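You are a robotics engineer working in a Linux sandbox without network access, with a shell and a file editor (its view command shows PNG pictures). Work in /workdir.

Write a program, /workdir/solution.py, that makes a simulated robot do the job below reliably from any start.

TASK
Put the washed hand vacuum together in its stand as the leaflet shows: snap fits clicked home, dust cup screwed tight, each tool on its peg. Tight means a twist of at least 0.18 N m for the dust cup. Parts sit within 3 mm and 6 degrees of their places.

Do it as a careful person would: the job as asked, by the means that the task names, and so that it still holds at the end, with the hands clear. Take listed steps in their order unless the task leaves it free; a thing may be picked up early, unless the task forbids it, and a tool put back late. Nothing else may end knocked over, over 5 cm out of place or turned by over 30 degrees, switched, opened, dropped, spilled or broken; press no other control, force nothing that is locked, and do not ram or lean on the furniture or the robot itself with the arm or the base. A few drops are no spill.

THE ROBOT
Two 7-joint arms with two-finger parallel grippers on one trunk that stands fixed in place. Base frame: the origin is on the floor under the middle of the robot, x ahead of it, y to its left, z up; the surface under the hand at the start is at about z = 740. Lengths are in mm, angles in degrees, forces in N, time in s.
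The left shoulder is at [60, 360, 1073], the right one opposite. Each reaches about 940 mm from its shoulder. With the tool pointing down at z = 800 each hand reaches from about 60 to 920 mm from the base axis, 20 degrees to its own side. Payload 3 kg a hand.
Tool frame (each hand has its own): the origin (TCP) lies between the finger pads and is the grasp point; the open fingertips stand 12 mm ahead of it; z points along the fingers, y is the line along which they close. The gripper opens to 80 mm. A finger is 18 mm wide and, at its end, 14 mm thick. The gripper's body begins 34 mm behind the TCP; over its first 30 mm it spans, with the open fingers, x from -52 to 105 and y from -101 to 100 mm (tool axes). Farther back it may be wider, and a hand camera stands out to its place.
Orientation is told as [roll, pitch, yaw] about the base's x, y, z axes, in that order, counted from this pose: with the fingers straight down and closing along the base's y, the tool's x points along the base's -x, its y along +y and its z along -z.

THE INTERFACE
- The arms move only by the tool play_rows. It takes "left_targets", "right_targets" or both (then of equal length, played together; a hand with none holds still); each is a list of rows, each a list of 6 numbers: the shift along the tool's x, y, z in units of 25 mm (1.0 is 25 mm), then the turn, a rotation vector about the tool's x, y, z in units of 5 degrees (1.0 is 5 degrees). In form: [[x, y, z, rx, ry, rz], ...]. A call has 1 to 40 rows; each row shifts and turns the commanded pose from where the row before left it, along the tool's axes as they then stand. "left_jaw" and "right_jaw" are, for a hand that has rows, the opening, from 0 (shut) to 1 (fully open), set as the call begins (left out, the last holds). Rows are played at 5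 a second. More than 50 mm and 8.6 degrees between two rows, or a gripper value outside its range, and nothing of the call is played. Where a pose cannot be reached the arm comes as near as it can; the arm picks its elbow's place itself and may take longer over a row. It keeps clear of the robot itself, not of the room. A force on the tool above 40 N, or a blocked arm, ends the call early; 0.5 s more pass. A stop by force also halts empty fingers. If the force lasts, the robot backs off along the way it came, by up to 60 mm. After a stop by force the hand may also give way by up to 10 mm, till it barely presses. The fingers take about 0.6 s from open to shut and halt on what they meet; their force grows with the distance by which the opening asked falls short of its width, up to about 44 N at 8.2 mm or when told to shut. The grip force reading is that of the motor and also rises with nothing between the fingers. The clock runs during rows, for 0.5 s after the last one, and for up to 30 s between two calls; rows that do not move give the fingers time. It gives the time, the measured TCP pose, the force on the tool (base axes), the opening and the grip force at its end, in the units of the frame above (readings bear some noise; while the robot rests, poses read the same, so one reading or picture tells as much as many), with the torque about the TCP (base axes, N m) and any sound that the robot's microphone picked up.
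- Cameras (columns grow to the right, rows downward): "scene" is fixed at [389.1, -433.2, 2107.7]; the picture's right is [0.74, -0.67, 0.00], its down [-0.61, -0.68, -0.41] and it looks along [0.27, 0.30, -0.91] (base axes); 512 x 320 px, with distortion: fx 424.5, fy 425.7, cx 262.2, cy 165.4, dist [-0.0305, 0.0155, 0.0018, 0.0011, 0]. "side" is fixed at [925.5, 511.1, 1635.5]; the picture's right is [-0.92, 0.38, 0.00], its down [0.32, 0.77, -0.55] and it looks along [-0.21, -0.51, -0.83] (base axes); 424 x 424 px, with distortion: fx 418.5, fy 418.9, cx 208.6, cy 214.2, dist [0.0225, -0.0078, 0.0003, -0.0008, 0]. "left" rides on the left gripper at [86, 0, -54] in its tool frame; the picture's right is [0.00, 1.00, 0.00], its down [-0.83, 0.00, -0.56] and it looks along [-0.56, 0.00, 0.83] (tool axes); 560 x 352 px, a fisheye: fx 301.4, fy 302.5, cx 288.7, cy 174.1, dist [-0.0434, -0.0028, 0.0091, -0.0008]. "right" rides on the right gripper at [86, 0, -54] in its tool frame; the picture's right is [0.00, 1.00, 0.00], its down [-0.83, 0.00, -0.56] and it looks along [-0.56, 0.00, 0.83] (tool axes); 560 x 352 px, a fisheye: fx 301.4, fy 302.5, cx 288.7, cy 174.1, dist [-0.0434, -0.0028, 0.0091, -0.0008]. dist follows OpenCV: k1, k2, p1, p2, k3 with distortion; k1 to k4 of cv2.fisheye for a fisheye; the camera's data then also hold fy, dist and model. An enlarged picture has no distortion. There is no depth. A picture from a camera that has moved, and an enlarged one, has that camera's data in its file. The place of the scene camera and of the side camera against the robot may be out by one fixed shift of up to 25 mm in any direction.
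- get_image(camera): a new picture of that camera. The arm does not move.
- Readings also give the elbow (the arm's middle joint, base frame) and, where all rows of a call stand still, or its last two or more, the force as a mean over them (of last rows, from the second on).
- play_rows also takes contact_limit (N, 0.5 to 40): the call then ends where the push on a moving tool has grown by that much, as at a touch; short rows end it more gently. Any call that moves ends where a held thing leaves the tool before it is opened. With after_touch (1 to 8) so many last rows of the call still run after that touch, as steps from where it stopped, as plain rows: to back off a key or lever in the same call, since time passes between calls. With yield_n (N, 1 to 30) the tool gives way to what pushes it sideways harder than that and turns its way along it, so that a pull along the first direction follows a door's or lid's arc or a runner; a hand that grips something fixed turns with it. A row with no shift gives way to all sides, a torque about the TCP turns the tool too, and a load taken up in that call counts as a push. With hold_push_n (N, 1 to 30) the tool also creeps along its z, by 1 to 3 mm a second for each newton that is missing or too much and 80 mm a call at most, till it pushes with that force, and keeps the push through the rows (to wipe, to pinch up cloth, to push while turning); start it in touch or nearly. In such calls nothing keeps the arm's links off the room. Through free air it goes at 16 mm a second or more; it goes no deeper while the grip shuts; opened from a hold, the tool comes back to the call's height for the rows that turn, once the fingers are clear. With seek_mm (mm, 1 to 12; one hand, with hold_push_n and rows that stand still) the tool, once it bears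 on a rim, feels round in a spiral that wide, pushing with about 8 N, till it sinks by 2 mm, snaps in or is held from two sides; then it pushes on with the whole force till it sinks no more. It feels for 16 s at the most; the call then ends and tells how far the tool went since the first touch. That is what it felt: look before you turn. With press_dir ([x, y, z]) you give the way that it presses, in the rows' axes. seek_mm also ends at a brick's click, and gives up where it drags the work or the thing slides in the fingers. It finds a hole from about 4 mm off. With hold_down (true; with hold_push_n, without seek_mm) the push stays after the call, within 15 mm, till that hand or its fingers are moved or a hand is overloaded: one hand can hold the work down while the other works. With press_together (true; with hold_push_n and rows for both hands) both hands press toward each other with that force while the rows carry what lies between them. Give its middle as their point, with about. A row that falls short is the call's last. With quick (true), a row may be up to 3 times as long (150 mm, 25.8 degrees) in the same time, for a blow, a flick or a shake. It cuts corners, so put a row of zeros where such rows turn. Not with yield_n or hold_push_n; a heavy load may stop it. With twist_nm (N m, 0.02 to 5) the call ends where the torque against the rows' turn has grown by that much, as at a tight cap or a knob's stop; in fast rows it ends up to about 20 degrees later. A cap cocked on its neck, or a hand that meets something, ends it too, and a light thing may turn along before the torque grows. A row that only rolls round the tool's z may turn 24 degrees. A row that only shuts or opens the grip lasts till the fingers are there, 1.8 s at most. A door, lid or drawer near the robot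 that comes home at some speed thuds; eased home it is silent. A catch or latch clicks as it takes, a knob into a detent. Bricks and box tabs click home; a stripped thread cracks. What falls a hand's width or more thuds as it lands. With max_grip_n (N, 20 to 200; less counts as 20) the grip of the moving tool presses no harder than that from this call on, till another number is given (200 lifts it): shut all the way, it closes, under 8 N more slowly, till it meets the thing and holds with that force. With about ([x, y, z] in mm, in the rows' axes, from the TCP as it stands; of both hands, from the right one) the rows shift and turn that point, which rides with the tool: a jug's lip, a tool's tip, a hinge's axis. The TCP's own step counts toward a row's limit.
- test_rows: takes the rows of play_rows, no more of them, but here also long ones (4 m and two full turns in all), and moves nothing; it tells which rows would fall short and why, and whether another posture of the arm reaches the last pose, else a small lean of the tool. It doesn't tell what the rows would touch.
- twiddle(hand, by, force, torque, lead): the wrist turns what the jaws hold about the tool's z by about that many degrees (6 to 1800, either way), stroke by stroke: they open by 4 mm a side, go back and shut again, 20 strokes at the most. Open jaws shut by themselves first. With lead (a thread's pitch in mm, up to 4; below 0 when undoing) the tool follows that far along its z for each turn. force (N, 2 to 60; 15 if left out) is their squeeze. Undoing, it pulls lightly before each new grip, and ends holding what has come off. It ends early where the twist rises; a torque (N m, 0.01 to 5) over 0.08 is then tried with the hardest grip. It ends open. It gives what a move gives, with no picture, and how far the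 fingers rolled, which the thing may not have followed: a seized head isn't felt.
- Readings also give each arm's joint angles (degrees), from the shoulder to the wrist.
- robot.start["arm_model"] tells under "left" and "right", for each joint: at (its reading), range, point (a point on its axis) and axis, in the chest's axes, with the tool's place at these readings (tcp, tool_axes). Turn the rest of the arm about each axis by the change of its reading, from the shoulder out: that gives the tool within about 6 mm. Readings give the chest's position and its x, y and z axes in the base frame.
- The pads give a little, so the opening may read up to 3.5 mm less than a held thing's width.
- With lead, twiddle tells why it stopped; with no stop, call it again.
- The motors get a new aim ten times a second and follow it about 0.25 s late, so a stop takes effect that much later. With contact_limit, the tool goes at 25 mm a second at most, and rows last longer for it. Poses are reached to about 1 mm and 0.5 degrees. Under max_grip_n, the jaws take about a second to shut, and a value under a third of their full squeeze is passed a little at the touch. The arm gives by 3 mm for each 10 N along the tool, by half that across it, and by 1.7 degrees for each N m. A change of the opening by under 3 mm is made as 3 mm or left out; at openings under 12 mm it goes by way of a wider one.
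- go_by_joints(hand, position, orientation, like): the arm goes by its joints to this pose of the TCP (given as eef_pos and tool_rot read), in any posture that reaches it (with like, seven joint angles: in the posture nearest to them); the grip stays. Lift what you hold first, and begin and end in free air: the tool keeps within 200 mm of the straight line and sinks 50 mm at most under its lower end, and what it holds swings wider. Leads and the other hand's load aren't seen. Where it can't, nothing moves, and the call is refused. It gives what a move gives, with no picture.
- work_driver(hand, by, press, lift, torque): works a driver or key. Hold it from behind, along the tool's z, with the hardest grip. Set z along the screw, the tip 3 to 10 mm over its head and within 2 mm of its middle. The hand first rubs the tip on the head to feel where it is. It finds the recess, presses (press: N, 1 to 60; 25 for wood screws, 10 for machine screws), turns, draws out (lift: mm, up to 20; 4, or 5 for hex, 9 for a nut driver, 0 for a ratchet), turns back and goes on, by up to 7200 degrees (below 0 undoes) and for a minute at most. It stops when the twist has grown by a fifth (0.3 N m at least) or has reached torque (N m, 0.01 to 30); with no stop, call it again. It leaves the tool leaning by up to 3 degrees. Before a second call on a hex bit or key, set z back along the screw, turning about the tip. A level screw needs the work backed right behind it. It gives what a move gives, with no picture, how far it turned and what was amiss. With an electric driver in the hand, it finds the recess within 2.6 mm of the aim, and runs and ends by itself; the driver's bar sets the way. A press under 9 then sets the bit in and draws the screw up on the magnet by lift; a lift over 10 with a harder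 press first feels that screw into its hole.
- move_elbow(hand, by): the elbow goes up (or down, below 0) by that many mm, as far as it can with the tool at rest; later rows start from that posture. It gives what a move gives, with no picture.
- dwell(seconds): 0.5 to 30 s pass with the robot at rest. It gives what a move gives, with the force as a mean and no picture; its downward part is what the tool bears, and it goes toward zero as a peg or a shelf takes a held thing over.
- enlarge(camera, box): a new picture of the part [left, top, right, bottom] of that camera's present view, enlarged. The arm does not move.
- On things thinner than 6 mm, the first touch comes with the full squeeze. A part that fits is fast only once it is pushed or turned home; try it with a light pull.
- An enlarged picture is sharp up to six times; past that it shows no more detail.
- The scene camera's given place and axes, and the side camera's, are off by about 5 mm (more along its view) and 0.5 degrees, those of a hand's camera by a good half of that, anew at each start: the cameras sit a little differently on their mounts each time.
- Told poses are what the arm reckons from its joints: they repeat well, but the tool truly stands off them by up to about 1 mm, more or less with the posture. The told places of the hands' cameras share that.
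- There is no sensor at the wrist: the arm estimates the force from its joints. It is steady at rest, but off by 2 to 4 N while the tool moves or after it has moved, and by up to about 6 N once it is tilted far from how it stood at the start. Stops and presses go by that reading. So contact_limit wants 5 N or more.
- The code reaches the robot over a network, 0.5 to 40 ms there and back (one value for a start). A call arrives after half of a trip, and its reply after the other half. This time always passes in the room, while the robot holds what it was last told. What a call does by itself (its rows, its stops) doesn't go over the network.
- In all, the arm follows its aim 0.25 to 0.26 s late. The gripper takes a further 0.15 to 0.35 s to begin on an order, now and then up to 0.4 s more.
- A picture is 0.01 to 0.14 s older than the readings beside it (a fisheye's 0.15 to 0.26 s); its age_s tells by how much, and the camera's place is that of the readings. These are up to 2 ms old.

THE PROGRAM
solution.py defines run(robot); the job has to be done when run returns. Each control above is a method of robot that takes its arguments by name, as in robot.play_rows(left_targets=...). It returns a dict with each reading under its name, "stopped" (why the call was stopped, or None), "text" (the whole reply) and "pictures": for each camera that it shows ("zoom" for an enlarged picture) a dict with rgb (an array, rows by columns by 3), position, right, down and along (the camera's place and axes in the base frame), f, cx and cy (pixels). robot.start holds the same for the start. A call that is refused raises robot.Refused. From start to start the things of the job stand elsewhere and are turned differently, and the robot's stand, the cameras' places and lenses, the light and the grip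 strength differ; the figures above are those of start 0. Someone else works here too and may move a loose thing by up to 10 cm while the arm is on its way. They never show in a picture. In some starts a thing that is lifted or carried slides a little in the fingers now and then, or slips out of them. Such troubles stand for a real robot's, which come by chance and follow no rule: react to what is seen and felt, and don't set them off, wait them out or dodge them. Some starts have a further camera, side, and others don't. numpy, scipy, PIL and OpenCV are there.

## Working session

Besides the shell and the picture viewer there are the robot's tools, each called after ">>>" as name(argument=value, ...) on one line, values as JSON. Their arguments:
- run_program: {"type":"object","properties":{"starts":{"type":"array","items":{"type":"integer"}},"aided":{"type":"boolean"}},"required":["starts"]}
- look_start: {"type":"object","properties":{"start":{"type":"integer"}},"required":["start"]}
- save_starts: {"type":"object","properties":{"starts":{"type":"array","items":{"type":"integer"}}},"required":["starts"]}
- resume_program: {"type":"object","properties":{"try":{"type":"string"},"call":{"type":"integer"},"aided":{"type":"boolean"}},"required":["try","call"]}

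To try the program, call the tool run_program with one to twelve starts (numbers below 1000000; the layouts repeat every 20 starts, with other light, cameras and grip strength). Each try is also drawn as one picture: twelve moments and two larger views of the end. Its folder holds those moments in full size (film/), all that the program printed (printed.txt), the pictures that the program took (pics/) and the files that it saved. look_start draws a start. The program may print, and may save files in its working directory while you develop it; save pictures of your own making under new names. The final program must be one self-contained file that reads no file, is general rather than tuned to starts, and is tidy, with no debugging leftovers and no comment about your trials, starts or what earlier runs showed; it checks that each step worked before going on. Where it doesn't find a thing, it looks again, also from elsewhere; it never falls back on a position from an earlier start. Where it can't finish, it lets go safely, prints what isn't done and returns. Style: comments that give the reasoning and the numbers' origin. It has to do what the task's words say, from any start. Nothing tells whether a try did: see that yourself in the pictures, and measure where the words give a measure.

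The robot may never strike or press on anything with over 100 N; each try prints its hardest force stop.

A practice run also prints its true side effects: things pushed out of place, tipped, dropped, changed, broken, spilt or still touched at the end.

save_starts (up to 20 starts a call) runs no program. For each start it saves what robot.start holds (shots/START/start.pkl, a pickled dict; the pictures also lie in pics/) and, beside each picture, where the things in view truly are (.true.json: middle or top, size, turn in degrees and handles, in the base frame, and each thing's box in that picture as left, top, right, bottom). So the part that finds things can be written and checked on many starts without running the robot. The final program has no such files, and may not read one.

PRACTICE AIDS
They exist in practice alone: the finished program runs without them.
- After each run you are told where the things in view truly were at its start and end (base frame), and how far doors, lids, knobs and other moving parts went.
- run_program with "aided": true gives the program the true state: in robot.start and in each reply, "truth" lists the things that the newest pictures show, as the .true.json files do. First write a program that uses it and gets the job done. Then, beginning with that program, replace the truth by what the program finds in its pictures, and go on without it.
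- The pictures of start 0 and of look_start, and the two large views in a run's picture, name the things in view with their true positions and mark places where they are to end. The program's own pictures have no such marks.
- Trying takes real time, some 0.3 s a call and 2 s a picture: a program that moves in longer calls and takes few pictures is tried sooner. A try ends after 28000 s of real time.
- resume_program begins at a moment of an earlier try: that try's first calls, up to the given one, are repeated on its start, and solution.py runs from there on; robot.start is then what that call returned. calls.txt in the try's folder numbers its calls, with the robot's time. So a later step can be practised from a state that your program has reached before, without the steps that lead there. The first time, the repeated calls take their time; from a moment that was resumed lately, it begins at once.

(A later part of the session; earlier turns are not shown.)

```bash
cd /workdir; cat > solution.py <<'E'
import numpy as np, cv2
def run(robot):
    print([m for m in dir(robot) if not m.startswith('_')])
    for name,cam,box in [('leaf','scene',[275,70,425,210]),('leafa','scene',[285,80,370,150]),('leafb','scene',[330,110,415,195]),('stand','scene',[220,140,310,220]),('tray','scene',[155,85,255,180]),('tray2','scene',[270,200,395,312]),
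      ('s1','side',[0,130,130,290]),('s2','side',[130,160,240,280]),('s3','side',[160,255,325,410]),('s4','side',[80,90,215,185])]:
        r=robot.enlarge(camera=cam,box=box)
        print(name,r['text'], r['pictures']['zoom']['rgb'].shape)
E
python3 -c "
import json,glob
import numpy as np
for s in range(20):
    T={}
    for f in glob.glob(f'shots/{s}/pics/*.true.json'):
        for t in json.load(open(f))['things']: T[t['name']]=t
    print('---',s,sorted(x.split('_')[-1][:-10] for x in glob.glob(f'shots/{s}/pics/*.true.json')))
    for n,t in sorted(T.items()): print('  %-18s'%n,t['centre'],t['size'],t['yaw'],t['tilt'],t['foot_top_z'],{k:v for k,v in t.items() if k not in('name','centre','size','yaw','tilt','foot_top_z','box')})
"
```

```text
--- 0 ['left', 'right', 'scene', 'side']
  battery pack       [825.0, 358.0, 780.0] [49.0, 49.0, 68.0] 67.0 0 [746.0, 814.0] {}
  crevice nozzle     [785.0, -319.0, 788.0] [25.0, 25.0, 85.0] -13.0 0 [746.0, 831.0] {}
  dust cup           [846.0, -307.0, 771.0] [49.0, 49.0, 72.0] 98.0 90 [742.0, 799.0] {}
  dusting brush      [717.0, -256.0, 772.0] [33.0, 33.0, 52.0] 91.0 0 [746.0, 798.0] {}
  extension tube     [819.0, -249.0, 796.0] [25.0, 25.0, 100.0] -167.0 0 [746.0, 846.0] {}
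  foam sleeve        [666.0, 312.0, 764.0] [33.0, 33.0, 36.0] -84.0 0 [746.0, 782.0] {}
  mattress nozzle    [891.0, -448.0, 769.0] [25.0, 55.0, 58.0] -29.0 0 [740.0, 798.0] {}
  mesh strainer      [664.0, 200.0, 768.0] [39.0, 39.0, 45.0] -160.0 0 [746.0, 791.0] {}
  motor unit         [728.0, 305.0, 770.0] [49.0, 49.0, 82.0] 150.0 90 [746.0, 795.0] {}
  nose cone          [652.0, -302.0, 765.0] [49.0, 49.0, 38.0] -91.0 0 [746.0, 784.0] {}
  nozzle tray        [753.0, -330.0, 745.0] [220.0, 270.0, 10.0] -90.0 0 [740.0, 750.0] {}
  pleated filter     [830.0, 263.0, 758.0] [25.0, 25.0, 40.0] -5.0 90 [746.0, 771.0] {}
  sealing ring       [761.0, 222.0, 760.0] [49.0, 49.0, 5.0] -84.0 0 [758.0, 763.0] {}
  vacuum parts tray  [756.0, 271.0, 751.0] [220.0, 270.0, 22.0] -84.0 0 [740.0, 762.0] {}
  vacuum stand       [778.0, -30.0, 763.0] [280.0, 120.0, 46.0] -90.0 0 [740.0, 786.0] {}
--- 1 ['left', 'right', 'scene', 'side']
  battery pack       [729.0, 269.0, 780.0] [49.0, 49.0, 68.0] 9.0 0 [746.0, 814.0] {}
  crevice nozzle     [562.0, -393.0, 788.0] [25.0, 25.0, 85.0] -64.0 0 [746.0, 831.0] {}
  dust cup           [716.0, -371.0, 770.0] [49.0, 49.0, 72.0] -38.0 90 [746.0, 795.0] {}
  dusting brush      [624.0, -472.0, 772.0] [33.0, 33.0, 52.0] -64.0 0 [746.0, 798.0] {}
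  extension tube     [645.0, -529.0, 796.0] [25.0, 25.0, 100.0] 168.0 0 [746.0, 846.0] {}
  foam sleeve        [550.0, 277.0, 764.0] [33.0, 33.0, 36.0] 79.0 0 [746.0, 782.0] {}
  mattress nozzle    [649.0, -379.0, 775.0] [25.0, 55.0, 58.0] 37.0 0 [746.0, 804.0] {}
  mesh strainer      [528.0, 221.0, 768.0] [39.0, 39.0, 45.0] 22.0 0 [746.0, 791.0] {}
  motor unit         [640.0, 255.0, 787.0] [49.0, 49.0, 82.0] -94.0 0 [746.0, 828.0] {}
  nose cone          [752.0, -510.0, 765.0] [49.0, 49.0, 38.0] 92.0 0 [746.0, 784.0] {}
  nozzle tray        [666.0, -441.0, 745.0] [220.0, 270.0, 10.0] -84.0 0 [740.0, 750.0] {}
  pleated filter     [749.0, 193.0, 758.0] [25.0, 25.0, 40.0] -119.0 90 [746.0, 771.0] {}
  sealing ring       [633.0, 156.0, 760.0] [49.0, 49.0, 5.0] -94.0 0 [758.0, 763.0] {}
  vacuum leaflet     [941.0, -151.0, 873.0] [420.0, 193.0, 265.0] -94.0 0 [740.0, 1005.0] {}
  vacuum parts tray  [637.0, 205.0, 751.0] [220.0, 270.0, 22.0] -94.0 0 [740.0, 762.0] {}
  vacuum stand       [678.0, -130.0, 763.0] [280.0, 120.0, 46.0] -90.0 0 [740.0, 786.0] {}
--- 2 ['left', 'right', 'scene', 'side']
  battery pack       [729.0, 394.0, 780.0] [49.0, 49.0, 68.0] -137.0 0 [746.0, 814.0] {}
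  crevice nozzle     [755.0, -212.0, 788.0] [25.0, 25.0, 85.0] -156.0 0 [746.0, 831.0] {}
  dust cup           [723.0, -151.0, 770.0] [49.0, 49.0, 72.0] -63.0 90 [746.0, 795.0] {}
  dusting brush      [552.0, -317.0, 772.0] [33.0, 33.0, 52.0] -24.0 0 [746.0, 798.0] {}
  extension tube     [683.0, -294.0, 796.0] [25.0, 25.0, 100.0] -95.0 0 [746.0, 846.0] {}
  foam sleeve        [540.0, 412.0, 764.0] [33.0, 33.0, 36.0] -85.0 0 [746.0, 782.0] {}
  mattress nozzle    [627.0, -218.0, 775.0] [25.0, 55.0, 58.0] -136.0 0 [746.0, 804.0] {}
  mesh strainer      [565.0, 349.0, 768.0] [39.0, 39.0, 45.0] -66.0 0 [746.0, 791.0] {}
  motor unit         [605.0, 435.0, 770.0] [49.0, 49.0, 82.0] -4.0 90 [746.0, 795.0] {}
  nose cone          [550.0, -198.0, 765.0] [49.0, 49.0, 38.0] 102.0 0 [746.0, 784.0] {}
  nozzle tray        [653.0, -230.0, 745.0] [220.0, 270.0, 10.0] -90.0 0 [740.0, 750.0] {}
  pleated filter     [578.0, 281.0, 758.0] [25.0, 25.0, 40.0] 174.0 90 [746.0, 771.0] {}
  sealing ring       [633.0, 319.0, 760.0] [49.0, 49.0, 5.0] -85.0 0 [758.0, 763.0] {}
  vacuum parts tray  [629.0, 369.0, 751.0] [220.0, 270.0, 22.0] -85.0 0 [740.0, 762.0] {}
  vacuum stand       [678.0, 70.0, 763.0] [280.0, 120.0, 46.0] -90.0 0 [740.0, 786.0] {}
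--- 3 ['left', 'right', 'scene', 'side']
  battery pack       [839.0, 331.0, 780.0] [49.0, 49.0, 68.0] -95.0 0 [746.0, 814.0] {}
  crevice nozzle     [686.0, -297.0, 788.0] [25.0, 25.0, 85.0] -77.0 0 [746.0, 831.0] {}
  dust cup           [875.0, -298.0, 782.0] [49.0, 49.0, 72.0] -91.0 0 [746.0, 818.0] {}
  dusting brush      [690.0, -428.0, 772.0] [33.0, 33.0, 52.0] -114.0 0 [746.0, 798.0] {}
  extension tube     [778.0, -355.0, 796.0] [25.0, 25.0, 100.0] -86.0 0 [746.0, 846.0] {}
  foam sleeve        [656.0, 354.0, 764.0] [33.0, 33.0, 36.0] 43.0 0 [746.0, 782.0] {}
  mattress nozzle    [797.0, -285.0, 775.0] [25.0, 55.0, 58.0] -79.0 0 [746.0, 804.0] {}
  mesh strainer      [652.0, 284.0, 768.0] [39.0, 39.0, 45.0] 47.0 0 [746.0, 791.0] {}
  motor unit         [736.0, 356.0, 770.0] [49.0, 49.0, 82.0] -178.0 90 [746.0, 795.0] {}
  nose cone          [873.0, -398.0, 765.0] [49.0, 49.0, 38.0] -91.0 0 [746.0, 784.0] {}
  nozzle tray        [789.0, -346.0, 745.0] [220.0, 270.0, 10.0] -91.0 0 [740.0, 750.0] {}
  pleated filter     [801.0, 222.0, 758.0] [25.0, 25.0, 40.0] 27.0 90 [746.0, 771.0] {}
  sealing ring       [746.0, 239.0, 760.0] [49.0, 49.0, 5.0] -95.0 0 [758.0, 763.0] {}
  vacuum parts tray  [750.0, 288.0, 751.0] [220.0, 270.0, 22.0] -95.0 0 [740.0, 762.0] {}
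  vacuum stand       [778.0, -30.0, 763.0] [280.0, 120.0, 46.0] -90.0 0 [740.0, 786.0] {}
--- 4 ['left', 'right', 'scene', 'side']
  battery pack       [832.0, 272.0, 780.0] [49.0, 49.0, 68.0] -114.0 0 [746.0, 814.0] {}
  crevice nozzle     [685.0, -295.0, 788.0] [25.0, 25.0, 85.0] -176.0 0 [746.0, 831.0] {}
  dust cup           [815.0, -284.0, 771.0] [49.0, 49.0, 72.0] -132.0 90 [736.0, 805.0] {}
  dusting brush      [755.0, -278.0, 772.0] [33.0, 33.0, 52.0] -86.0 0 [746.0, 798.0] {}
  extension tube     [631.0, -256.0, 796.0] [25.0, 25.0, 100.0] 122.0 0 [746.0, 846.0] {}
  foam sleeve        [680.0, 367.0, 764.0] [33.0, 33.0, 36.0] 97.0 0 [746.0, 782.0] {}
  mattress nozzle    [764.0, -332.0, 775.0] [25.0, 55.0, 58.0] 78.0 0 [746.0, 804.0] {}
  mesh strainer      [671.0, 274.0, 768.0] [39.0, 39.0, 45.0] -75.0 0 [746.0, 791.0] {}
  motor unit         [746.0, 334.0, 787.0] [49.0, 49.0, 82.0] -100.0 0 [746.0, 828.0] {}
  nose cone          [833.0, -396.0, 765.0] [49.0, 49.0, 38.0] -89.0 0 [746.0, 784.0] {}
  nozzle tray        [747.0, -347.0, 745.0] [220.0, 270.0, 10.0] -89.0 0 [740.0, 750.0] {}
  pleated filter     [815.0, 348.0, 758.0] [25.0, 25.0, 40.0] -9.0 90 [746.0, 771.0] {}
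  sealing ring       [729.0, 236.0, 760.0] [49.0, 49.0, 5.0] -100.0 0 [758.0, 763.0] {}
  vacuum leaflet     [1046.0, -115.0, 873.0] [420.0, 193.0, 265.0] -75.0 0 [740.0, 1005.0] {}
  vacuum parts tray  [737.0, 285.0, 751.0] [220.0, 270.0, 22.0] -100.0 0 [740.0, 762.0] {}
  vacuum stand       [778.0, -30.0, 763.0] [280.0, 120.0, 46.0] -90.0 0 [740.0, 786.0] {}
--- 5 ['left', 'right', 'scene', 'side']
  battery pack       [812.0, 320.0, 780.0] [49.0, 49.0, 68.0] -122.0 0 [746.0, 814.0] {}
  crevice nozzle     [601.0, -368.0, 788.0] [25.0, 25.0, 85.0] -43.0 0 [746.0, 831.0] {}
  dust cup           [801.0, -328.0, 782.0] [49.0, 49.0, 72.0] -89.0 0 [746.0, 818.0] {}
  dusting brush      [619.0, -428.0, 772.0] [33.0, 33.0, 52.0] -176.0 0 [746.0, 798.0] {}
  extension tube     [694.0, -436.0, 796.0] [25.0, 25.0, 100.0] 168.0 0 [746.0, 846.0] {}
  foam sleeve        [653.0, 335.0, 764.0] [33.0, 33.0, 36.0] -4.0 0 [746.0, 782.0] {}
  mattress nozzle    [720.0, -377.0, 775.0] [25.0, 55.0, 58.0] 64.0 0 [746.0, 804.0] {}
  mesh strainer      [609.0, 207.0, 768.0] [39.0, 39.0, 45.0] -56.0 0 [746.0, 791.0] {}
  motor unit         [716.0, 321.0, 787.0] [49.0, 49.0, 82.0] -89.0 0 [746.0, 828.0] {}
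  nose cone          [821.0, -441.0, 765.0] [49.0, 49.0, 38.0] 17.0 0 [746.0, 784.0] {}
  nozzle tray        [717.0, -379.0, 745.0] [220.0, 270.0, 10.0] -89.0 0 [740.0, 750.0] {}
  pleated filter     [830.0, 200.0, 758.0] [25.0, 25.0, 40.0] 62.0 90 [746.0, 771.0] {}
  sealing ring       [717.0, 221.0, 760.0] [49.0, 49.0, 5.0] -89.0 0 [758.0, 763.0] {}
  vacuum parts tray  [717.0, 271.0, 751.0] [220.0, 270.0, 22.0] -89.0 0 [740.0, 762.0] {}
  vacuum stand       [728.0, -80.0, 763.0] [280.0, 120.0, 46.0] -90.0 0 [740.0, 786.0] {}
--- 6 ['left', 'right', 'scene', 'side']
  battery pack       [754.0, 281.0, 780.0] [49.0, 49.0, 68.0] -85.0 0 [746.0, 814.0] {}
  crevice nozzle     [548.0, -304.0, 788.0] [25.0, 25.0, 85.0] -15.0 0 [746.0, 831.0] {}
  dust cup           [727.0, -350.0, 770.0] [49.0, 49.0, 72.0] -106.0 90 [746.0, 795.0] {}
  dusting brush      [586.0, -467.0, 772.0] [33.0, 33.0, 52.0] 102.0 0 [746.0, 798.0] {}
  extension tube     [669.0, -325.0, 796.0] [25.0, 25.0, 100.0] -95.0 0 [746.0, 846.0] {}
  foam sleeve        [780.0, 228.0, 764.0] [33.0, 33.0, 36.0] 94.0 0 [746.0, 782.0] {}
  mattress nozzle    [607.0, -383.0, 775.0] [25.0, 55.0, 58.0] 151.0 0 [746.0, 804.0] {}
  mesh strainer      [579.0, 200.0, 768.0] [39.0, 39.0, 45.0] 0.0 0 [746.0, 791.0] {}
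  motor unit         [688.0, 256.0, 771.0] [49.0, 49.0, 82.0] 5.0 90 [736.0, 805.0] {}
  nose cone          [682.0, -461.0, 765.0] [49.0, 49.0, 38.0] -136.0 0 [746.0, 784.0] {}
  nozzle tray        [633.0, -396.0, 745.0] [220.0, 270.0, 10.0] -92.0 0 [740.0, 750.0] {}
  pleated filter     [658.0, 308.0, 758.0] [25.0, 25.0, 40.0] -100.0 90 [741.0, 776.0] {}
  sealing ring       [678.0, 173.0, 760.0] [49.0, 49.0, 5.0] -85.0 0 [758.0, 763.0] {}
  vacuum leaflet     [954.0, -67.0, 873.0] [420.0, 193.0, 265.0] -94.0 0 [740.0, 1005.0] {}
  vacuum parts tray  [674.0, 223.0, 751.0] [220.0, 270.0, 22.0] -85.0 0 [740.0, 762.0] {}
  vacuum stand       [678.0, -80.0, 763.0] [280.0, 120.0, 46.0] -90.0 0 [740.0, 786.0] {}
--- 7 ['left', 'right', 'scene', 'side']
  battery pack       [740.0, 366.0, 780.0] [49.0, 49.0, 68.0] -91.0 0 [746.0, 814.0] {}
  crevice nozzle     [648.0, -277.0, 788.0] [25.0, 25.0, 85.0] -119.0 0 [746.0, 831.0] {}
  dust cup           [727.0, -257.0, 770.0] [49.0, 49.0, 72.0] -127.0 90 [746.0, 795.0] {}
  dusting brush      [547.0, -357.0, 772.0] [33.0, 33.0, 52.0] 85.0 0 [746.0, 798.0] {}
  extension tube     [609.0, -341.0, 796.0] [25.0, 25.0, 100.0] 91.0 0 [746.0, 846.0] {}
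  foam sleeve        [543.0, 387.0, 764.0] [33.0, 33.0, 36.0] 73.0 0 [746.0, 782.0] {}
  mattress nozzle    [641.0, -200.0, 775.0] [25.0, 55.0, 58.0] 81.0 0 [746.0, 804.0] {}
  mesh strainer      [583.0, 284.0, 768.0] [39.0, 39.0, 45.0] -116.0 0 [746.0, 791.0] {}
  motor unit         [623.0, 367.0, 770.0] [49.0, 49.0, 82.0] -40.0 90 [746.0, 795.0] {}
  nose cone          [692.0, -361.0, 765.0] [49.0, 49.0, 38.0] 84.0 0 [746.0, 784.0] {}
  nozzle tray        [650.0, -288.0, 745.0] [220.0, 270.0, 10.0] -92.0 0 [740.0, 750.0] {}
  pleated filter     [719.0, 247.0, 758.0] [25.0, 25.0, 40.0] 50.0 90 [746.0, 771.0] {}
  sealing ring       [654.0, 267.0, 760.0] [49.0, 49.0, 5.0] -91.0 0 [758.0, 763.0] {}
  vacuum parts tray  [655.0, 317.0, 751.0] [220.0, 270.0, 22.0] -91.0 0 [740.0, 762.0] {}
  vacuum stand       [678.0, 20.0, 763.0] [280.0, 120.0, 46.0] -90.0 0 [740.0, 786.0] {}
--- 8 ['left', 'right', 'scene', 'side']
  battery pack       [776.0, 239.0, 780.0] [49.0, 49.0, 68.0] -89.0 0 [746.0, 814.0] {}
  crevice nozzle     [716.0, -361.0, 788.0] [25.0, 25.0, 85.0] 172.0 0 [746.0, 831.0] {}
  dust cup           [773.0, -402.0, 770.0] [49.0, 49.0, 72.0] 18.0 90 [746.0, 795.0] {}
  dusting brush      [591.0, -499.0, 772.0] [33.0, 33.0, 52.0] 14.0 0 [746.0, 798.0] {}
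  extension tube     [702.0, -438.0, 796.0] [25.0, 25.0, 100.0] 24.0 0 [746.0, 846.0] {}
  foam sleeve        [589.0, 236.0, 764.0] [33.0, 33.0, 36.0] -143.0 0 [746.0, 782.0] {}
  mattress nozzle    [730.0, -516.0, 775.0] [25.0, 55.0, 58.0] -179.0 0 [746.0, 804.0] {}
  mesh strainer      [582.0, 176.0, 768.0] [39.0, 39.0, 45.0] -178.0 0 [746.0, 791.0] {}
  motor unit         [691.0, 238.0, 787.0] [49.0, 49.0, 82.0] -89.0 0 [746.0, 828.0] {}
  nose cone          [792.0, -480.0, 765.0] [49.0, 49.0, 38.0] -91.0 0 [746.0, 784.0] {}
  nozzle tray        [708.0, -430.0, 745.0] [220.0, 270.0, 10.0] -91.0 0 [740.0, 750.0] {}
  pleated filter     [777.0, 118.0, 758.0] [25.0, 25.0, 40.0] 47.0 90 [746.0, 771.0] {}
  sealing ring       [693.0, 138.0, 760.0] [49.0, 49.0, 5.0] -89.0 0 [758.0, 763.0] {}
  vacuum parts tray  [692.0, 188.0, 751.0] [220.0, 270.0, 22.0] -89.0 0 [740.0, 762.0] {}
  vacuum stand       [728.0, -130.0, 763.0] [280.0, 120.0, 46.0] -90.0 0 [740.0, 786.0] {}
--- 9 ['left', 'right', 'scene', 'side']
  battery pack       [753.0, 224.0, 780.0] [49.0, 49.0, 68.0] -95.0 0 [746.0, 814.0] {}
  crevice nozzle     [605.0, -345.0, 788.0] [25.0, 25.0, 85.0] -176.0 0 [746.0, 831.0] {}
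  dust cup           [746.0, -368.0, 782.0] [49.0, 49.0, 72.0] -87.0 0 [746.0, 818.0] {}
  dusting brush      [576.0, -460.0, 772.0] [33.0, 33.0, 52.0] 41.0 0 [746.0, 798.0] {}
  extension tube     [630.0, -443.0, 796.0] [25.0, 25.0, 100.0] -173.0 0 [746.0, 846.0] {}
  foam sleeve        [580.0, 255.0, 764.0] [33.0, 33.0, 36.0] 1.0 0 [746.0, 782.0] {}
  mattress nozzle    [679.0, -407.0, 775.0] [25.0, 55.0, 58.0] -30.0 0 [746.0, 804.0] {}
  mesh strainer      [741.0, 94.0, 768.0] [39.0, 39.0, 45.0] -128.0 0 [746.0, 791.0] {}
  motor unit         [669.0, 232.0, 787.0] [49.0, 49.0, 82.0] -95.0 0 [746.0, 828.0] {}
  nose cone          [767.0, -435.0, 765.0] [49.0, 49.0, 38.0] -81.0 0 [746.0, 784.0] {}
  nozzle tray        [664.0, -423.0, 745.0] [220.0, 270.0, 10.0] -87.0 0 [740.0, 750.0] {}
  pleated filter     [740.0, 171.0, 758.0] [25.0, 25.0, 40.0] -101.0 90 [746.0, 771.0] {}
  sealing ring       [660.0, 132.0, 760.0] [49.0, 49.0, 5.0] -95.0 0 [758.0, 763.0] {}
  vacuum parts tray  [664.0, 182.0, 751.0] [220.0, 270.0, 22.0] -95.0 0 [740.0, 762.0] {}
  vacuum stand       [678.0, -130.0, 763.0] [280.0, 120.0, 46.0] -90.0 0 [740.0, 786.0] {}
--- 10 ['left', 'right', 'scene', 'side']
  battery pack       [838.0, 370.0, 780.0] [49.0, 49.0, 68.0] -90.0 0 [746.0, 814.0] {}
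  crevice nozzle     [650.0, -186.0, 788.0] [25.0, 25.0, 85.0] 35.0 0 [746.0, 831.0] {}
  dust cup           [790.0, -215.0, 770.0] [49.0, 49.0, 72.0] -120.0 90 [746.0, 795.0] {}
  dusting brush      [771.0, -289.0, 772.0] [33.0, 33.0, 52.0] -178.0 0 [746.0, 798.0] {}
  extension tube     [702.0, -276.0, 796.0] [25.0, 25.0, 100.0] -152.0 0 [746.0, 846.0] {}
  foam sleeve        [658.0, 343.0, 764.0] [33.0, 33.0, 36.0] 151.0 0 [746.0, 782.0] {}
  mattress nozzle    [627.0, -263.0, 775.0] [25.0, 55.0, 58.0] 118.0 0 [746.0, 804.0] {}
  mesh strainer      [677.0, 262.0, 768.0] [39.0, 39.0, 45.0] -128.0 0 [746.0, 791.0] {}
  motor unit         [758.0, 386.0, 770.0] [49.0, 49.0, 82.0] 139.0 90 [746.0, 795.0] {}
  nose cone          [849.0, -295.0, 765.0] [49.0, 49.0, 38.0] -81.0 0 [746.0, 784.0] {}
  nozzle tray        [744.0, -271.0, 745.0] [220.0, 270.0, 10.0] -86.0 0 [740.0, 750.0] {}
  pleated filter     [820.0, 240.0, 758.0] [25.0, 25.0, 40.0] -17.0 90 [746.0, 771.0] {}
  sealing ring       [753.0, 270.0, 760.0] [49.0, 49.0, 5.0] -90.0 0 [758.0, 763.0] {}
  vacuum parts tray  [753.0, 320.0, 751.0] [220.0, 270.0, 22.0] -90.0 0 [740.0, 762.0] {}
  vacuum stand       [778.0, 20.0, 763.0] [280.0, 120.0, 46.0] -90.0 0 [740.0, 786.0] {}
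--- 11 ['left', 'right', 'scene', 'side']
  battery pack       [737.0, 226.0, 780.0] [49.0, 49.0, 68.0] -88.0 0 [746.0, 814.0] {}
  crevice nozzle     [596.0, -355.0, 788.0] [25.0, 25.0, 85.0] -122.0 0 [746.0, 831.0] {}
  dust cup           [751.0, -385.0, 770.0] [49.0, 49.0, 72.0] 72.0 90 [746.0, 795.0] {}
  dusting brush      [573.0, -426.0, 772.0] [33.0, 33.0, 52.0] 75.0 0 [746.0, 798.0] {}
  extension tube     [652.0, -415.0, 796.0] [25.0, 25.0, 100.0] 122.0 0 [746.0, 846.0] {}
  foam sleeve        [568.0, 90.0, 764.0] [33.0, 33.0, 36.0] 4.0 0 [746.0, 782.0] {}
  mattress nozzle    [538.0, -327.0, 775.0] [25.0, 55.0, 58.0] -168.0 0 [746.0, 804.0] {}
  mesh strainer      [564.0, 149.0, 768.0] [39.0, 39.0, 45.0] -139.0 0 [746.0, 791.0] {}
  motor unit         [652.0, 223.0, 787.0] [49.0, 49.0, 82.0] -88.0 0 [746.0, 828.0] {}
  nose cone          [736.0, -463.0, 765.0] [49.0, 49.0, 38.0] -92.0 0 [746.0, 784.0] {}
  nozzle tray        [653.0, -410.0, 745.0] [220.0, 270.0, 10.0] -92.0 0 [740.0, 750.0] {}
  pleated filter     [719.0, 161.0, 758.0] [25.0, 25.0, 40.0] 51.0 90 [746.0, 771.0] {}
  sealing ring       [655.0, 123.0, 760.0] [49.0, 49.0, 5.0] -88.0 0 [758.0, 763.0] {}
  vacuum leaflet     [953.0, -215.0, 873.0] [420.0, 193.0, 265.0] -91.0 0 [740.0, 1005.0] {}
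  vacuum parts tray  [653.0, 173.0, 751.0] [220.0, 270.0, 22.0] -88.0 0 [740.0, 762.0] {}
  vacuum stand       [678.0, -130.0, 763.0] [280.0, 120.0, 46.0] -90.0 0 [740.0, 786.0] {}
--- 12 ['left', 'right', 'scene', 'side']
  battery pack       [745.0, 299.0, 780.0] [49.0, 49.0, 68.0] -87.0 0 [746.0, 814.0] {}
  crevice nozzle     [586.0, -283.0, 788.0] [25.0, 25.0, 85.0] -120.0 0 [746.0, 831.0] {}
  dust cup           [748.0, -221.0, 782.0] [49.0, 49.0, 72.0] -90.0 0 [746.0, 818.0] {}
  dusting brush      [502.0, -99.0, 766.0] [33.0, 33.0, 52.0] 111.0 0 [740.0, 792.0] {}
  extension tube     [697.0, -277.0, 796.0] [25.0, 25.0, 100.0] -121.0 0 [746.0, 846.0] {}
  foam sleeve        [543.0, 378.0, 764.0] [33.0, 33.0, 36.0] -30.0 0 [746.0, 782.0] {}
  mattress nozzle    [593.0, -352.0, 775.0] [25.0, 55.0, 58.0] 175.0 0 [746.0, 804.0] {}
  mesh strainer      [579.0, 315.0, 768.0] [39.0, 39.0, 45.0] -141.0 0 [746.0, 791.0] {}
  motor unit         [723.0, 371.0, 771.0] [49.0, 49.0, 82.0] -108.0 90 [746.0, 795.0] {}
  nose cone          [763.0, -308.0, 765.0] [49.0, 49.0, 38.0] 8.0 0 [746.0, 784.0] {}
  nozzle tray        [662.0, -270.0, 745.0] [220.0, 270.0, 10.0] -90.0 0 [740.0, 750.0] {}
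  pleated filter     [706.0, 261.0, 759.0] [25.0, 25.0, 40.0] -35.0 90 [742.0, 775.0] {}
  sealing ring       [653.0, 270.0, 760.0] [49.0, 49.0, 5.0] -90.0 0 [758.0, 763.0] {}
  vacuum leaflet     [946.0, 20.0, 873.0] [420.0, 193.0, 265.0] -89.0 0 [740.0, 1005.0] {}
  vacuum parts tray  [653.0, 320.0, 751.0] [220.0, 270.0, 22.0] -90.0 0 [740.0, 762.0] {}
  vacuum stand       [678.0, 20.0, 763.0] [280.0, 120.0, 46.0] -90.0 0 [740.0, 786.0] {}
--- 13 ['left', 'right', 'scene', 'side']
  battery pack       [615.0, 385.0, 780.0] [49.0, 49.0, 68.0] -27.0 0 [746.0, 814.0] {}
  crevice nozzle     [742.0, -342.0, 788.0] [25.0, 25.0, 85.0] -110.0 0 [746.0, 831.0] {}
  dust cup           [836.0, -281.0, 770.0] [49.0, 49.0, 72.0] 162.0 90 [746.0, 795.0] {}
  dusting brush      [655.0, -287.0, 772.0] [33.0, 33.0, 52.0] -73.0 0 [746.0, 798.0] {}
  extension tube     [727.0, -218.0, 796.0] [25.0, 25.0, 100.0] -8.0 0 [746.0, 846.0] {}
  foam sleeve        [795.0, 254.0, 764.0] [33.0, 33.0, 36.0] -27.0 0 [746.0, 782.0] {}
  mattress nozzle    [620.0, -233.0, 775.0] [25.0, 55.0, 58.0] -97.0 0 [746.0, 804.0] {}
  mesh strainer      [622.0, 288.0, 768.0] [39.0, 39.0, 45.0] 153.0 0 [746.0, 791.0] {}
  motor unit         [702.0, 345.0, 770.0] [49.0, 49.0, 82.0] -49.0 90 [746.0, 795.0] {}
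  nose cone          [682.0, -361.0, 765.0] [49.0, 49.0, 38.0] -96.0 0 [746.0, 784.0] {}
  nozzle tray        [730.0, -310.0, 745.0] [220.0, 270.0, 10.0] -90.0 0 [740.0, 750.0] {}
  pleated filter     [777.0, 187.0, 758.0] [25.0, 25.0, 40.0] -177.0 90 [746.0, 771.0] {}
  sealing ring       [684.0, 247.0, 760.0] [49.0, 49.0, 5.0] -106.0 0 [758.0, 763.0] {}
  vacuum leaflet     [984.0, -27.0, 873.0] [420.0, 193.0, 265.0] -90.0 0 [740.0, 1005.0] {}
  vacuum parts tray  [697.0, 296.0, 751.0] [220.0, 270.0, 22.0] -106.0 0 [740.0, 762.0] {}
  vacuum stand       [728.0, -30.0, 763.0] [280.0, 120.0, 46.0] -90.0 0 [740.0, 786.0] {}
--- 14 ['left', 'right', 'scene', 'side']
  battery pack       [848.0, 340.0, 780.0] [49.0, 49.0, 68.0] -113.0 0 [746.0, 814.0] {}
  crevice nozzle     [651.0, -326.0, 788.0] [25.0, 25.0, 85.0] -13.0 0 [746.0, 831.0] {}
  dust cup           [837.0, -232.0, 782.0] [49.0, 49.0, 72.0] -99.0 0 [746.0, 818.0] {}
  dusting brush      [708.0, -306.0, 772.0] [33.0, 33.0, 52.0] -37.0 0 [746.0, 798.0] {}
  extension tube     [641.0, -256.0, 796.0] [25.0, 25.0, 100.0] -69.0 0 [746.0, 846.0] {}
  foam sleeve        [679.0, 377.0, 764.0] [33.0, 33.0, 36.0] -98.0 0 [746.0, 782.0] {}
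  mattress nozzle    [753.0, -219.0, 775.0] [25.0, 55.0, 58.0] -99.0 0 [746.0, 804.0] {}
  mesh strainer      [664.0, 278.0, 768.0] [39.0, 39.0, 45.0] -98.0 0 [746.0, 791.0] {}
  motor unit         [763.0, 364.0, 787.0] [49.0, 49.0, 82.0] -98.0 0 [746.0, 828.0] {}
  nose cone          [658.0, -173.0, 765.0] [49.0, 49.0, 38.0] 163.0 0 [746.0, 784.0] {}
  nozzle tray        [746.0, -268.0, 745.0] [220.0, 270.0, 10.0] -99.0 0 [740.0, 750.0] {}
  pleated filter     [659.0, 332.0, 758.0] [25.0, 25.0, 40.0] 71.0 90 [746.0, 771.0] {}
  sealing ring       [748.0, 266.0, 760.0] [49.0, 49.0, 5.0] -98.0 0 [758.0, 763.0] {}
  vacuum parts tray  [756.0, 315.0, 751.0] [220.0, 270.0, 22.0] -98.0 0 [740.0, 762.0] {}
  vacuum stand       [778.0, 20.0, 763.0] [280.0, 120.0, 46.0] -90.0 0 [740.0, 786.0] {}
--- 15 ['left', 'right', 'scene', 'side']
  battery pack       [774.0, 432.0, 780.0] [49.0, 49.0, 68.0] -81.0 0 [746.0, 814.0] {}
  crevice nozzle     [685.0, -236.0, 788.0] [25.0, 25.0, 85.0] 140.0 0 [746.0, 831.0] {}
  dust cup           [784.0, -177.0, 782.0] [49.0, 49.0, 72.0] -84.0 0 [746.0, 818.0] {}
  dusting brush      [595.0, -311.0, 772.0] [33.0, 33.0, 52.0] -179.0 0 [746.0, 798.0] {}
  extension tube     [642.0, -180.0, 796.0] [25.0, 25.0, 100.0] 55.0 0 [746.0, 846.0] {}
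  foam sleeve        [648.0, 450.0, 764.0] [33.0, 33.0, 36.0] -170.0 0 [746.0, 782.0] {}
  mattress nozzle    [600.0, -254.0, 775.0] [25.0, 55.0, 58.0] 118.0 0 [746.0, 804.0] {}
  mesh strainer      [582.0, 396.0, 768.0] [39.0, 39.0, 45.0] 59.0 0 [746.0, 791.0] {}
  motor unit         [713.0, 389.0, 770.0] [49.0, 49.0, 82.0] -52.0 90 [746.0, 795.0] {}
  nose cone          [799.0, -249.0, 765.0] [49.0, 49.0, 38.0] -148.0 0 [746.0, 784.0] {}
  pleated filter     [797.0, 373.0, 758.0] [25.0, 25.0, 40.0] 172.0 90 [746.0, 771.0] {}
  sealing ring       [706.0, 320.0, 760.0] [49.0, 49.0, 5.0] -81.0 0 [758.0, 763.0] {}
  vacuum parts tray  [698.0, 369.0, 751.0] [220.0, 270.0, 22.0] -81.0 0 [740.0, 762.0] {}
--- 16 ['left', 'right', 'scene', 'side']
  battery pack       [742.0, 368.0, 780.0] [49.0, 49.0, 68.0] 175.0 0 [746.0, 814.0] {}
  crevice nozzle     [801.0, -174.0, 782.0] [25.0, 25.0, 85.0] 137.0 0 [740.0, 825.0] {}
  dust cup           [722.0, -257.0, 770.0] [49.0, 49.0, 72.0] -124.0 90 [746.0, 795.0] {}
  dusting brush      [620.0, -333.0, 772.0] [33.0, 33.0, 52.0] 64.0 0 [746.0, 798.0] {}
  extension tube     [621.0, -229.0, 796.0] [25.0, 25.0, 100.0] -166.0 0 [746.0, 846.0] {}
  foam sleeve        [573.0, 344.0, 764.0] [33.0, 33.0, 36.0] -70.0 0 [746.0, 782.0] {}
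  mattress nozzle    [555.0, -237.0, 775.0] [25.0, 55.0, 58.0] -56.0 0 [746.0, 804.0] {}
  mesh strainer      [541.0, 411.0, 768.0] [39.0, 39.0, 45.0] 76.0 0 [746.0, 791.0] {}
  motor unit         [675.0, 382.0, 770.0] [49.0, 49.0, 82.0] -28.0 90 [746.0, 795.0] {}
  nose cone          [696.0, -355.0, 765.0] [49.0, 49.0, 38.0] 125.0 0 [746.0, 784.0] {}
  nozzle tray        [652.0, -280.0, 745.0] [220.0, 270.0, 10.0] -91.0 0 [740.0, 750.0] {}
  pleated filter     [736.0, 244.0, 758.0] [25.0, 25.0, 40.0] -79.0 90 [746.0, 771.0] {}
  sealing ring       [630.0, 279.0, 760.0] [49.0, 49.0, 5.0] -96.0 0 [758.0, 763.0] {}
  vacuum leaflet     [944.0, 52.0, 873.0] [420.0, 193.0, 265.0] -87.0 0 [740.0, 1005.0] {}
  vacuum parts tray  [635.0, 329.0, 751.0] [220.0, 270.0, 22.0] -96.0 0 [740.0, 762.0] {}
  vacuum stand       [678.0, 20.0, 763.0] [280.0, 120.0, 46.0] -90.0 0 [740.0, 786.0] {}
--- 17 ['left', 'right', 'scene', 'side']
  battery pack       [746.0, 303.0, 780.0] [49.0, 49.0, 68.0] -152.0 0 [746.0, 814.0] {}
  crevice nozzle     [594.0, -331.0, 788.0] [25.0, 25.0, 85.0] -157.0 0 [746.0, 831.0] {}
  dust cup           [738.0, -330.0, 782.0] [49.0, 49.0, 72.0] -90.0 0 [746.0, 818.0] {}
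  dusting brush      [681.0, -471.0, 772.0] [33.0, 33.0, 52.0] -155.0 0 [746.0, 798.0] {}
  extension tube     [629.0, -390.0, 796.0] [25.0, 25.0, 100.0] -35.0 0 [746.0, 846.0] {}
  foam sleeve        [572.0, 253.0, 764.0] [33.0, 33.0, 36.0] -74.0 0 [746.0, 782.0] {}
  mattress nozzle    [551.0, -419.0, 775.0] [25.0, 55.0, 58.0] -121.0 0 [746.0, 804.0] {}
  mesh strainer      [573.0, 150.0, 768.0] [39.0, 39.0, 45.0] -50.0 0 [746.0, 791.0] {}
  motor unit         [647.0, 260.0, 770.0] [49.0, 49.0, 82.0] -118.0 90 [746.0, 795.0] {}
  nose cone          [714.0, -407.0, 765.0] [49.0, 49.0, 38.0] -99.0 0 [746.0, 784.0] {}
  nozzle tray        [653.0, -380.0, 745.0] [220.0, 270.0, 10.0] -90.0 0 [740.0, 750.0] {}
  pleated filter     [752.0, 230.0, 758.0] [25.0, 25.0, 40.0] 179.0 90 [746.0, 771.0] {}
  sealing ring       [676.0, 173.0, 760.0] [49.0, 49.0, 5.0] -86.0 0 [758.0, 763.0] {}
  vacuum parts tray  [673.0, 223.0, 751.0] [220.0, 270.0, 22.0] -86.0 0 [740.0, 762.0] {}
  vacuum stand       [678.0, -80.0, 763.0] [280.0, 120.0, 46.0] -90.0 0 [740.0, 786.0] {}
--- 18 ['left', 'right', 'scene', 'side']
  battery pack       [798.0, 293.0, 780.0] [49.0, 49.0, 68.0] -98.0 0 [746.0, 814.0] {}
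  crevice nozzle     [582.0, -231.0, 782.0] [25.0, 25.0, 85.0] 22.0 0 [740.0, 825.0] {}
  dust cup           [800.0, -270.0, 770.0] [49.0, 49.0, 72.0] 88.0 90 [746.0, 795.0] {}
  dusting brush      [672.0, -420.0, 772.0] [33.0, 33.0, 52.0] -74.0 0 [746.0, 798.0] {}
  extension tube     [720.0, -250.0, 796.0] [25.0, 25.0, 100.0] 93.0 0 [746.0, 846.0] {}
  foam sleeve        [629.0, 280.0, 764.0] [33.0, 33.0, 36.0] 157.0 0 [746.0, 782.0] {}
  mattress nozzle    [635.0, -328.0, 775.0] [25.0, 55.0, 58.0] -10.0 0 [746.0, 804.0] {}
  mesh strainer      [616.0, 217.0, 768.0] [39.0, 39.0, 45.0] -98.0 0 [746.0, 791.0] {}
  motor unit         [717.0, 330.0, 770.0] [49.0, 49.0, 82.0] 4.0 90 [746.0, 795.0] {}
  nose cone          [813.0, -416.0, 765.0] [49.0, 49.0, 38.0] -20.0 0 [746.0, 784.0] {}
  nozzle tray        [728.0, -342.0, 745.0] [220.0, 270.0, 10.0] -90.0 0 [740.0, 750.0] {}
  pleated filter     [817.0, 200.0, 758.0] [25.0, 25.0, 40.0] 69.0 90 [746.0, 771.0] {}
  sealing ring       [700.0, 205.0, 760.0] [49.0, 49.0, 5.0] -98.0 0 [758.0, 763.0] {}
  vacuum leaflet     [984.0, -30.0, 873.0] [420.0, 193.0, 265.0] -91.0 0 [740.0, 1005.0] {}
  vacuum parts tray  [707.0, 255.0, 751.0] [220.0, 270.0, 22.0] -98.0 0 [740.0, 762.0] {}
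  vacuum stand       [728.0, -30.0, 763.0] [280.0, 120.0, 46.0] -90.0 0 [740.0, 786.0] {}
--- 19 ['left', 'right', 'scene', 'side']
  battery pack       [788.0, 380.0, 780.0] [49.0, 49.0, 68.0] 0.0 0 [746.0, 814.0] {}
  crevice nozzle     [731.0, -273.0, 788.0] [25.0, 25.0, 85.0] -134.0 0 [746.0, 831.0] {}
  dust cup           [674.0, -203.0, 770.0] [49.0, 49.0, 72.0] -68.0 90 [746.0, 795.0] {}
  dusting brush      [625.0, -367.0, 772.0] [33.0, 33.0, 52.0] 15.0 0 [746.0, 798.0] {}
  extension tube     [674.0, -290.0, 796.0] [25.0, 25.0, 100.0] -120.0 0 [746.0, 846.0] {}
  foam sleeve        [640.0, 408.0, 764.0] [33.0, 33.0, 36.0] 8.0 0 [746.0, 782.0] {}
  mattress nozzle    [613.0, -302.0, 775.0] [25.0, 55.0, 58.0] -121.0 0 [746.0, 804.0] {}
  mesh strainer      [630.0, 313.0, 768.0] [39.0, 39.0, 45.0] 103.0 0 [746.0, 791.0] {}
  motor unit         [714.0, 370.0, 770.0] [49.0, 49.0, 82.0] 108.0 90 [746.0, 795.0] {}
  nose cone          [787.0, -335.0, 765.0] [49.0, 49.0, 38.0] -94.0 0 [746.0, 784.0] {}
  nozzle tray        [705.0, -280.0, 745.0] [220.0, 270.0, 10.0] -94.0 0 [740.0, 750.0] {}
  pleated filter     [773.0, 278.0, 758.0] [25.0, 25.0, 40.0] 163.0 90 [746.0, 771.0] {}
  sealing ring       [703.0, 270.0, 760.0] [49.0, 49.0, 5.0] -90.0 0 [758.0, 763.0] {}
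  vacuum parts tray  [703.0, 320.0, 751.0] [220.0, 270.0, 22.0] -90.0 0 [740.0, 762.0] {}
  vacuum stand       [728.0, 20.0, 763.0] [280.0, 120.0, 46.0] -90.0 0 [740.0, 786.0] {}
```

>>> run_program(starts=[0], aided=true)

```text
start 0: the program ran to its end; ended at 0 s after 10 calls; force stops 0; side effects: none; picture: runs/002_start0/film.png
truly, at the start (base frame, mm): battery pack middle [825.0, 358.0, 780.0], turned 67.0 degrees; sealing ring middle [761.0, 222.0, 760.0], turned -84.0 degrees; foam sleeve middle [666.0, 312.0, 764.0], turned -84.0 degrees; mesh strainer middle [664.0, 200.0, 768.0], turned -160.0 degrees; extension tube middle [819.0, -249.0, 796.0], turned -167.0 degrees; crevice nozzle middle [785.0, -319.0, 788.0], turned -13.0 degrees; dusting brush middle [717.0, -256.0, 772.0], turned 91.0 degrees; mattress nozzle middle [891.0, -448.0, 769.0], turned -29.0 degrees; motor unit middle [728.0, 305.0, 770.0], turned 150.0 degrees; pleated filter middle [830.0, 263.0, 758.0], turned -5.0 degrees; dust cup middle [846.0, -307.0, 771.0], turned 98.0 degrees; nose cone middle [652.0, -302.0, 765.0], turned -91.0 degrees; nozzle tray middle [753.0, -330.0, 745.0], turned -90.0 degrees; vacuum parts tray middle [756.0, 271.0, 751.0], turned -84.0 degrees; vacuum stand middle [778.0, -30.0, 763.0], turned -90.0 degrees
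truly, at the end (base frame, mm): battery pack middle [825.0, 358.0, 780.0], turned 67.0 degrees; sealing ring middle [761.0, 222.0, 760.0], turned -84.0 degrees; foam sleeve middle [666.0, 312.0, 764.0], turned -84.0 degrees; mesh strainer middle [664.0, 200.0, 768.0], turned -160.0 degrees; extension tube middle [819.0, -249.0, 796.0], turned -167.0 degrees; crevice nozzle middle [785.0, -319.0, 788.0], turned -13.0 degrees; dusting brush middle [717.0, -256.0, 772.0], turned 91.0 degrees; mattress nozzle middle [891.0, -448.0, 769.0], turned -29.0 degrees; motor unit middle [728.0, 305.0, 770.0], turned 150.0 degrees; pleated filter middle [830.0, 263.0, 758.0], turned -5.0 degrees; dust cup middle [846.0, -307.0, 771.0], turned 98.0 degrees; nose cone middle [652.0, -302.0, 765.0], turned -91.0 degrees; nozzle tray middle [753.0, -330.0, 745.0], turned -90.0 degrees; vacuum parts tray middle [756.0, 271.0, 751.0], turned -84.0 degrees; vacuum stand middle [778.0, -30.0, 763.0], turned -90.0 degrees
['Refused', 'start']
leaf 2.28 times; it has an f, cx and cy of its own (320, 512, 3)
leafa 4.56 times; it has an f, cx and cy of its own (320, 512, 3)
leafb 3.76 times; it has an f, cx and cy of its own (320, 512, 3)
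stand 4.01 times; it has an f, cx and cy of its own (320, 512, 3)
tray 3.36 times; it has an f, cx and cy of its own (320, 512, 3)
tray2 2.86 times; it has an f, cx and cy of its own (320, 512, 3)
s1 2.66 times; it has an f, cx and cy of its own (424, 424, 3)
s2 3.54 times; it has an f, cx and cy of its own (424, 424, 3)
s3 2.57 times; it has an f, cx and cy of its own (424, 424, 3)
s4 3.15 times; it has an f, cx and cy of its own (424, 424, 3)
```

```bash
cd /workdir; ls -R runs/002_start0; cat runs/002_start0/calls.txt
```

```text
runs/002_start0:
calls.txt
film
film.png
pics
printed.txt
solution.py

runs/002_start0/film:
00_0s.png
01_0s.png
02_0s.png
03_0s.png
04_0s.png
05_0s.png
06_0s.png
07_0s.png
08_0s.png
09_0s.png
10_0s.png
11_0s.png

runs/002_start0/pics:
000_left.json
000_left.png
000_right.json
000_right.png
000_scene.json
000_scene.png
000_side.json
000_side.png
001_zoom.json
001_zoom.png
002_zoom.json
002_zoom.png
003_zoom.json
003_zoom.png
004_zoom.json
004_zoom.png
005_zoom.json
005_zoom.png
006_zoom.json
006_zoom.png
007_zoom.json
007_zoom.png
008_zoom.json
008_zoom.png
009_zoom.json
009_zoom.png
010_zoom.json
010_zoom.png
1 0.0 s enlarge
2 0.1 s enlarge
3 0.1 s enlarge
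4 0.1 s enlarge
5 0.1 s enlarge
6 0.1 s enlarge
7 0.2 s enlarge
8 0.2 s enlarge
9 0.2 s enlarge
10 0.2 s enlarge
```

View /workdir/runs/002_start0/film.png

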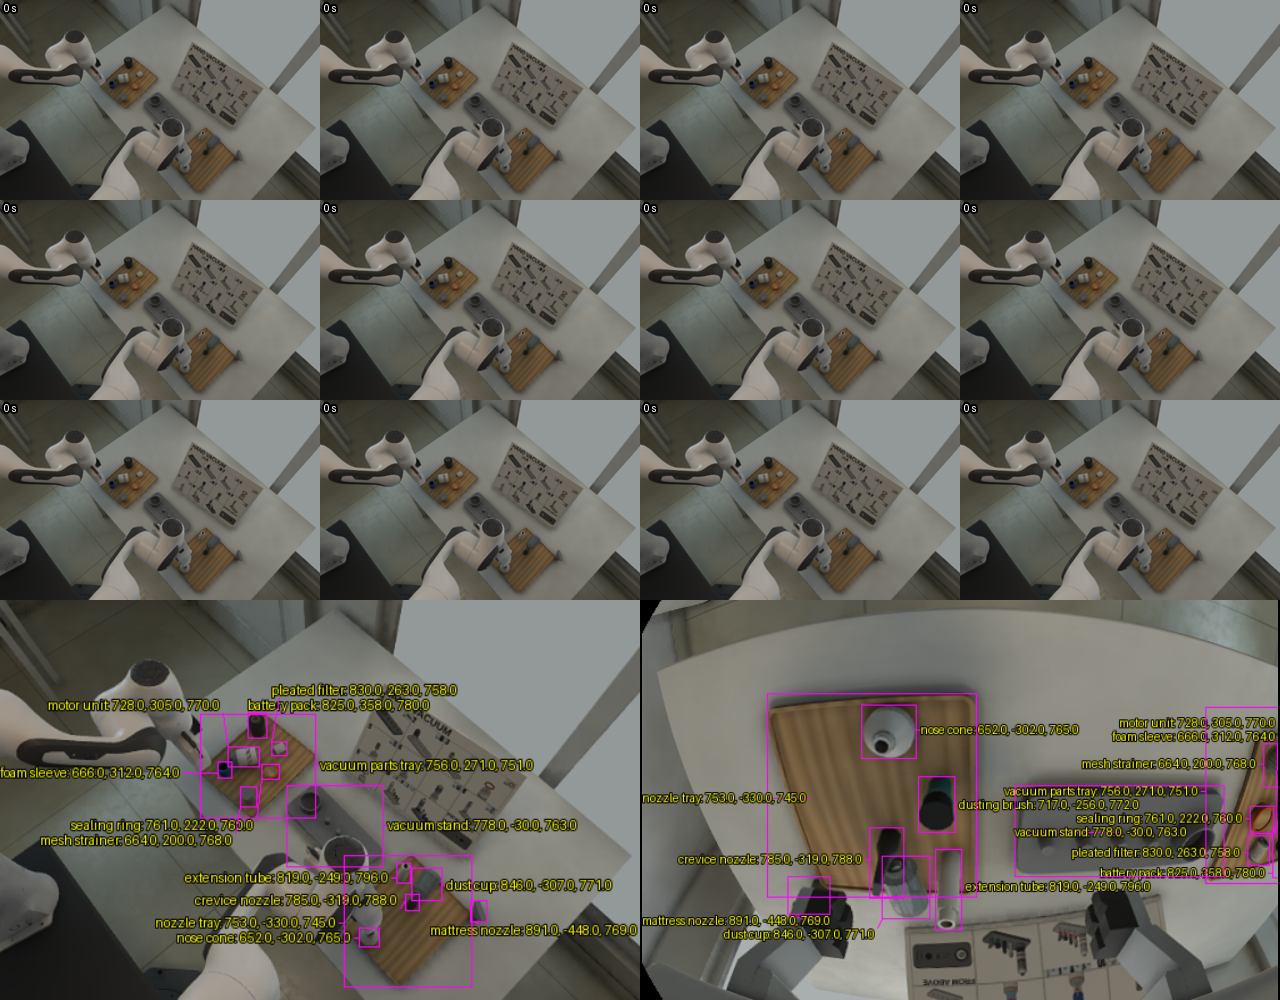

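```bash
cd /workdir; mkdir -p v; cat > mont.py <<'E'
import sys, cv2, numpy as np
def mont(files,out,cols=2,scale=1.0,gain=1.0,label=True):
    ims=[]
    for f in files:
        im=cv2.imread(f) if isinstance(f,str) else f
        im=np.clip(im.astype(np.float32)*gain,0,255).astype(np.uint8)
        if scale!=1: im=cv2.resize(im,None,fx=scale,fy=scale,interpolation=cv2.INTER_CUBIC if scale>1 else cv2.INTER_AREA)
        if label and isinstance(f,str): cv2.putText(im,'/'.join(f.split('/')[-3::2]),(3,12),0,0.4,(0,255,255),1)
        ims.append(im)
    h=max(i.shape[0] for i in ims); w=max(i.shape[1] for i in ims)
    rows=(len(ims)+cols-1)//cols
    M=np.zeros((rows*h,cols*w,3),np.uint8)
    for k,i in enumerate(ims): M[k//cols*h:k//cols*h+i.shape[0],k%cols*w:k%cols*w+i.shape[1]]=i
    cv2.imwrite(out,M)
if __name__=='__main__':
    mont(sys.argv[5:],sys.argv[1],int(sys.argv[2]),float(sys.argv[3]),float(sys.argv[4]))
E
python3 mont.py v/a.png 2 1.5 1.5 runs/002_start0/pics/00[1-6]_zoom.png; python3 mont.py v/b.png 2 1.5 1.5 runs/002_start0/pics/00[7-9]_zoom.png runs/002_start0/pics/010_zoom.png
```

```text
(no output)
```

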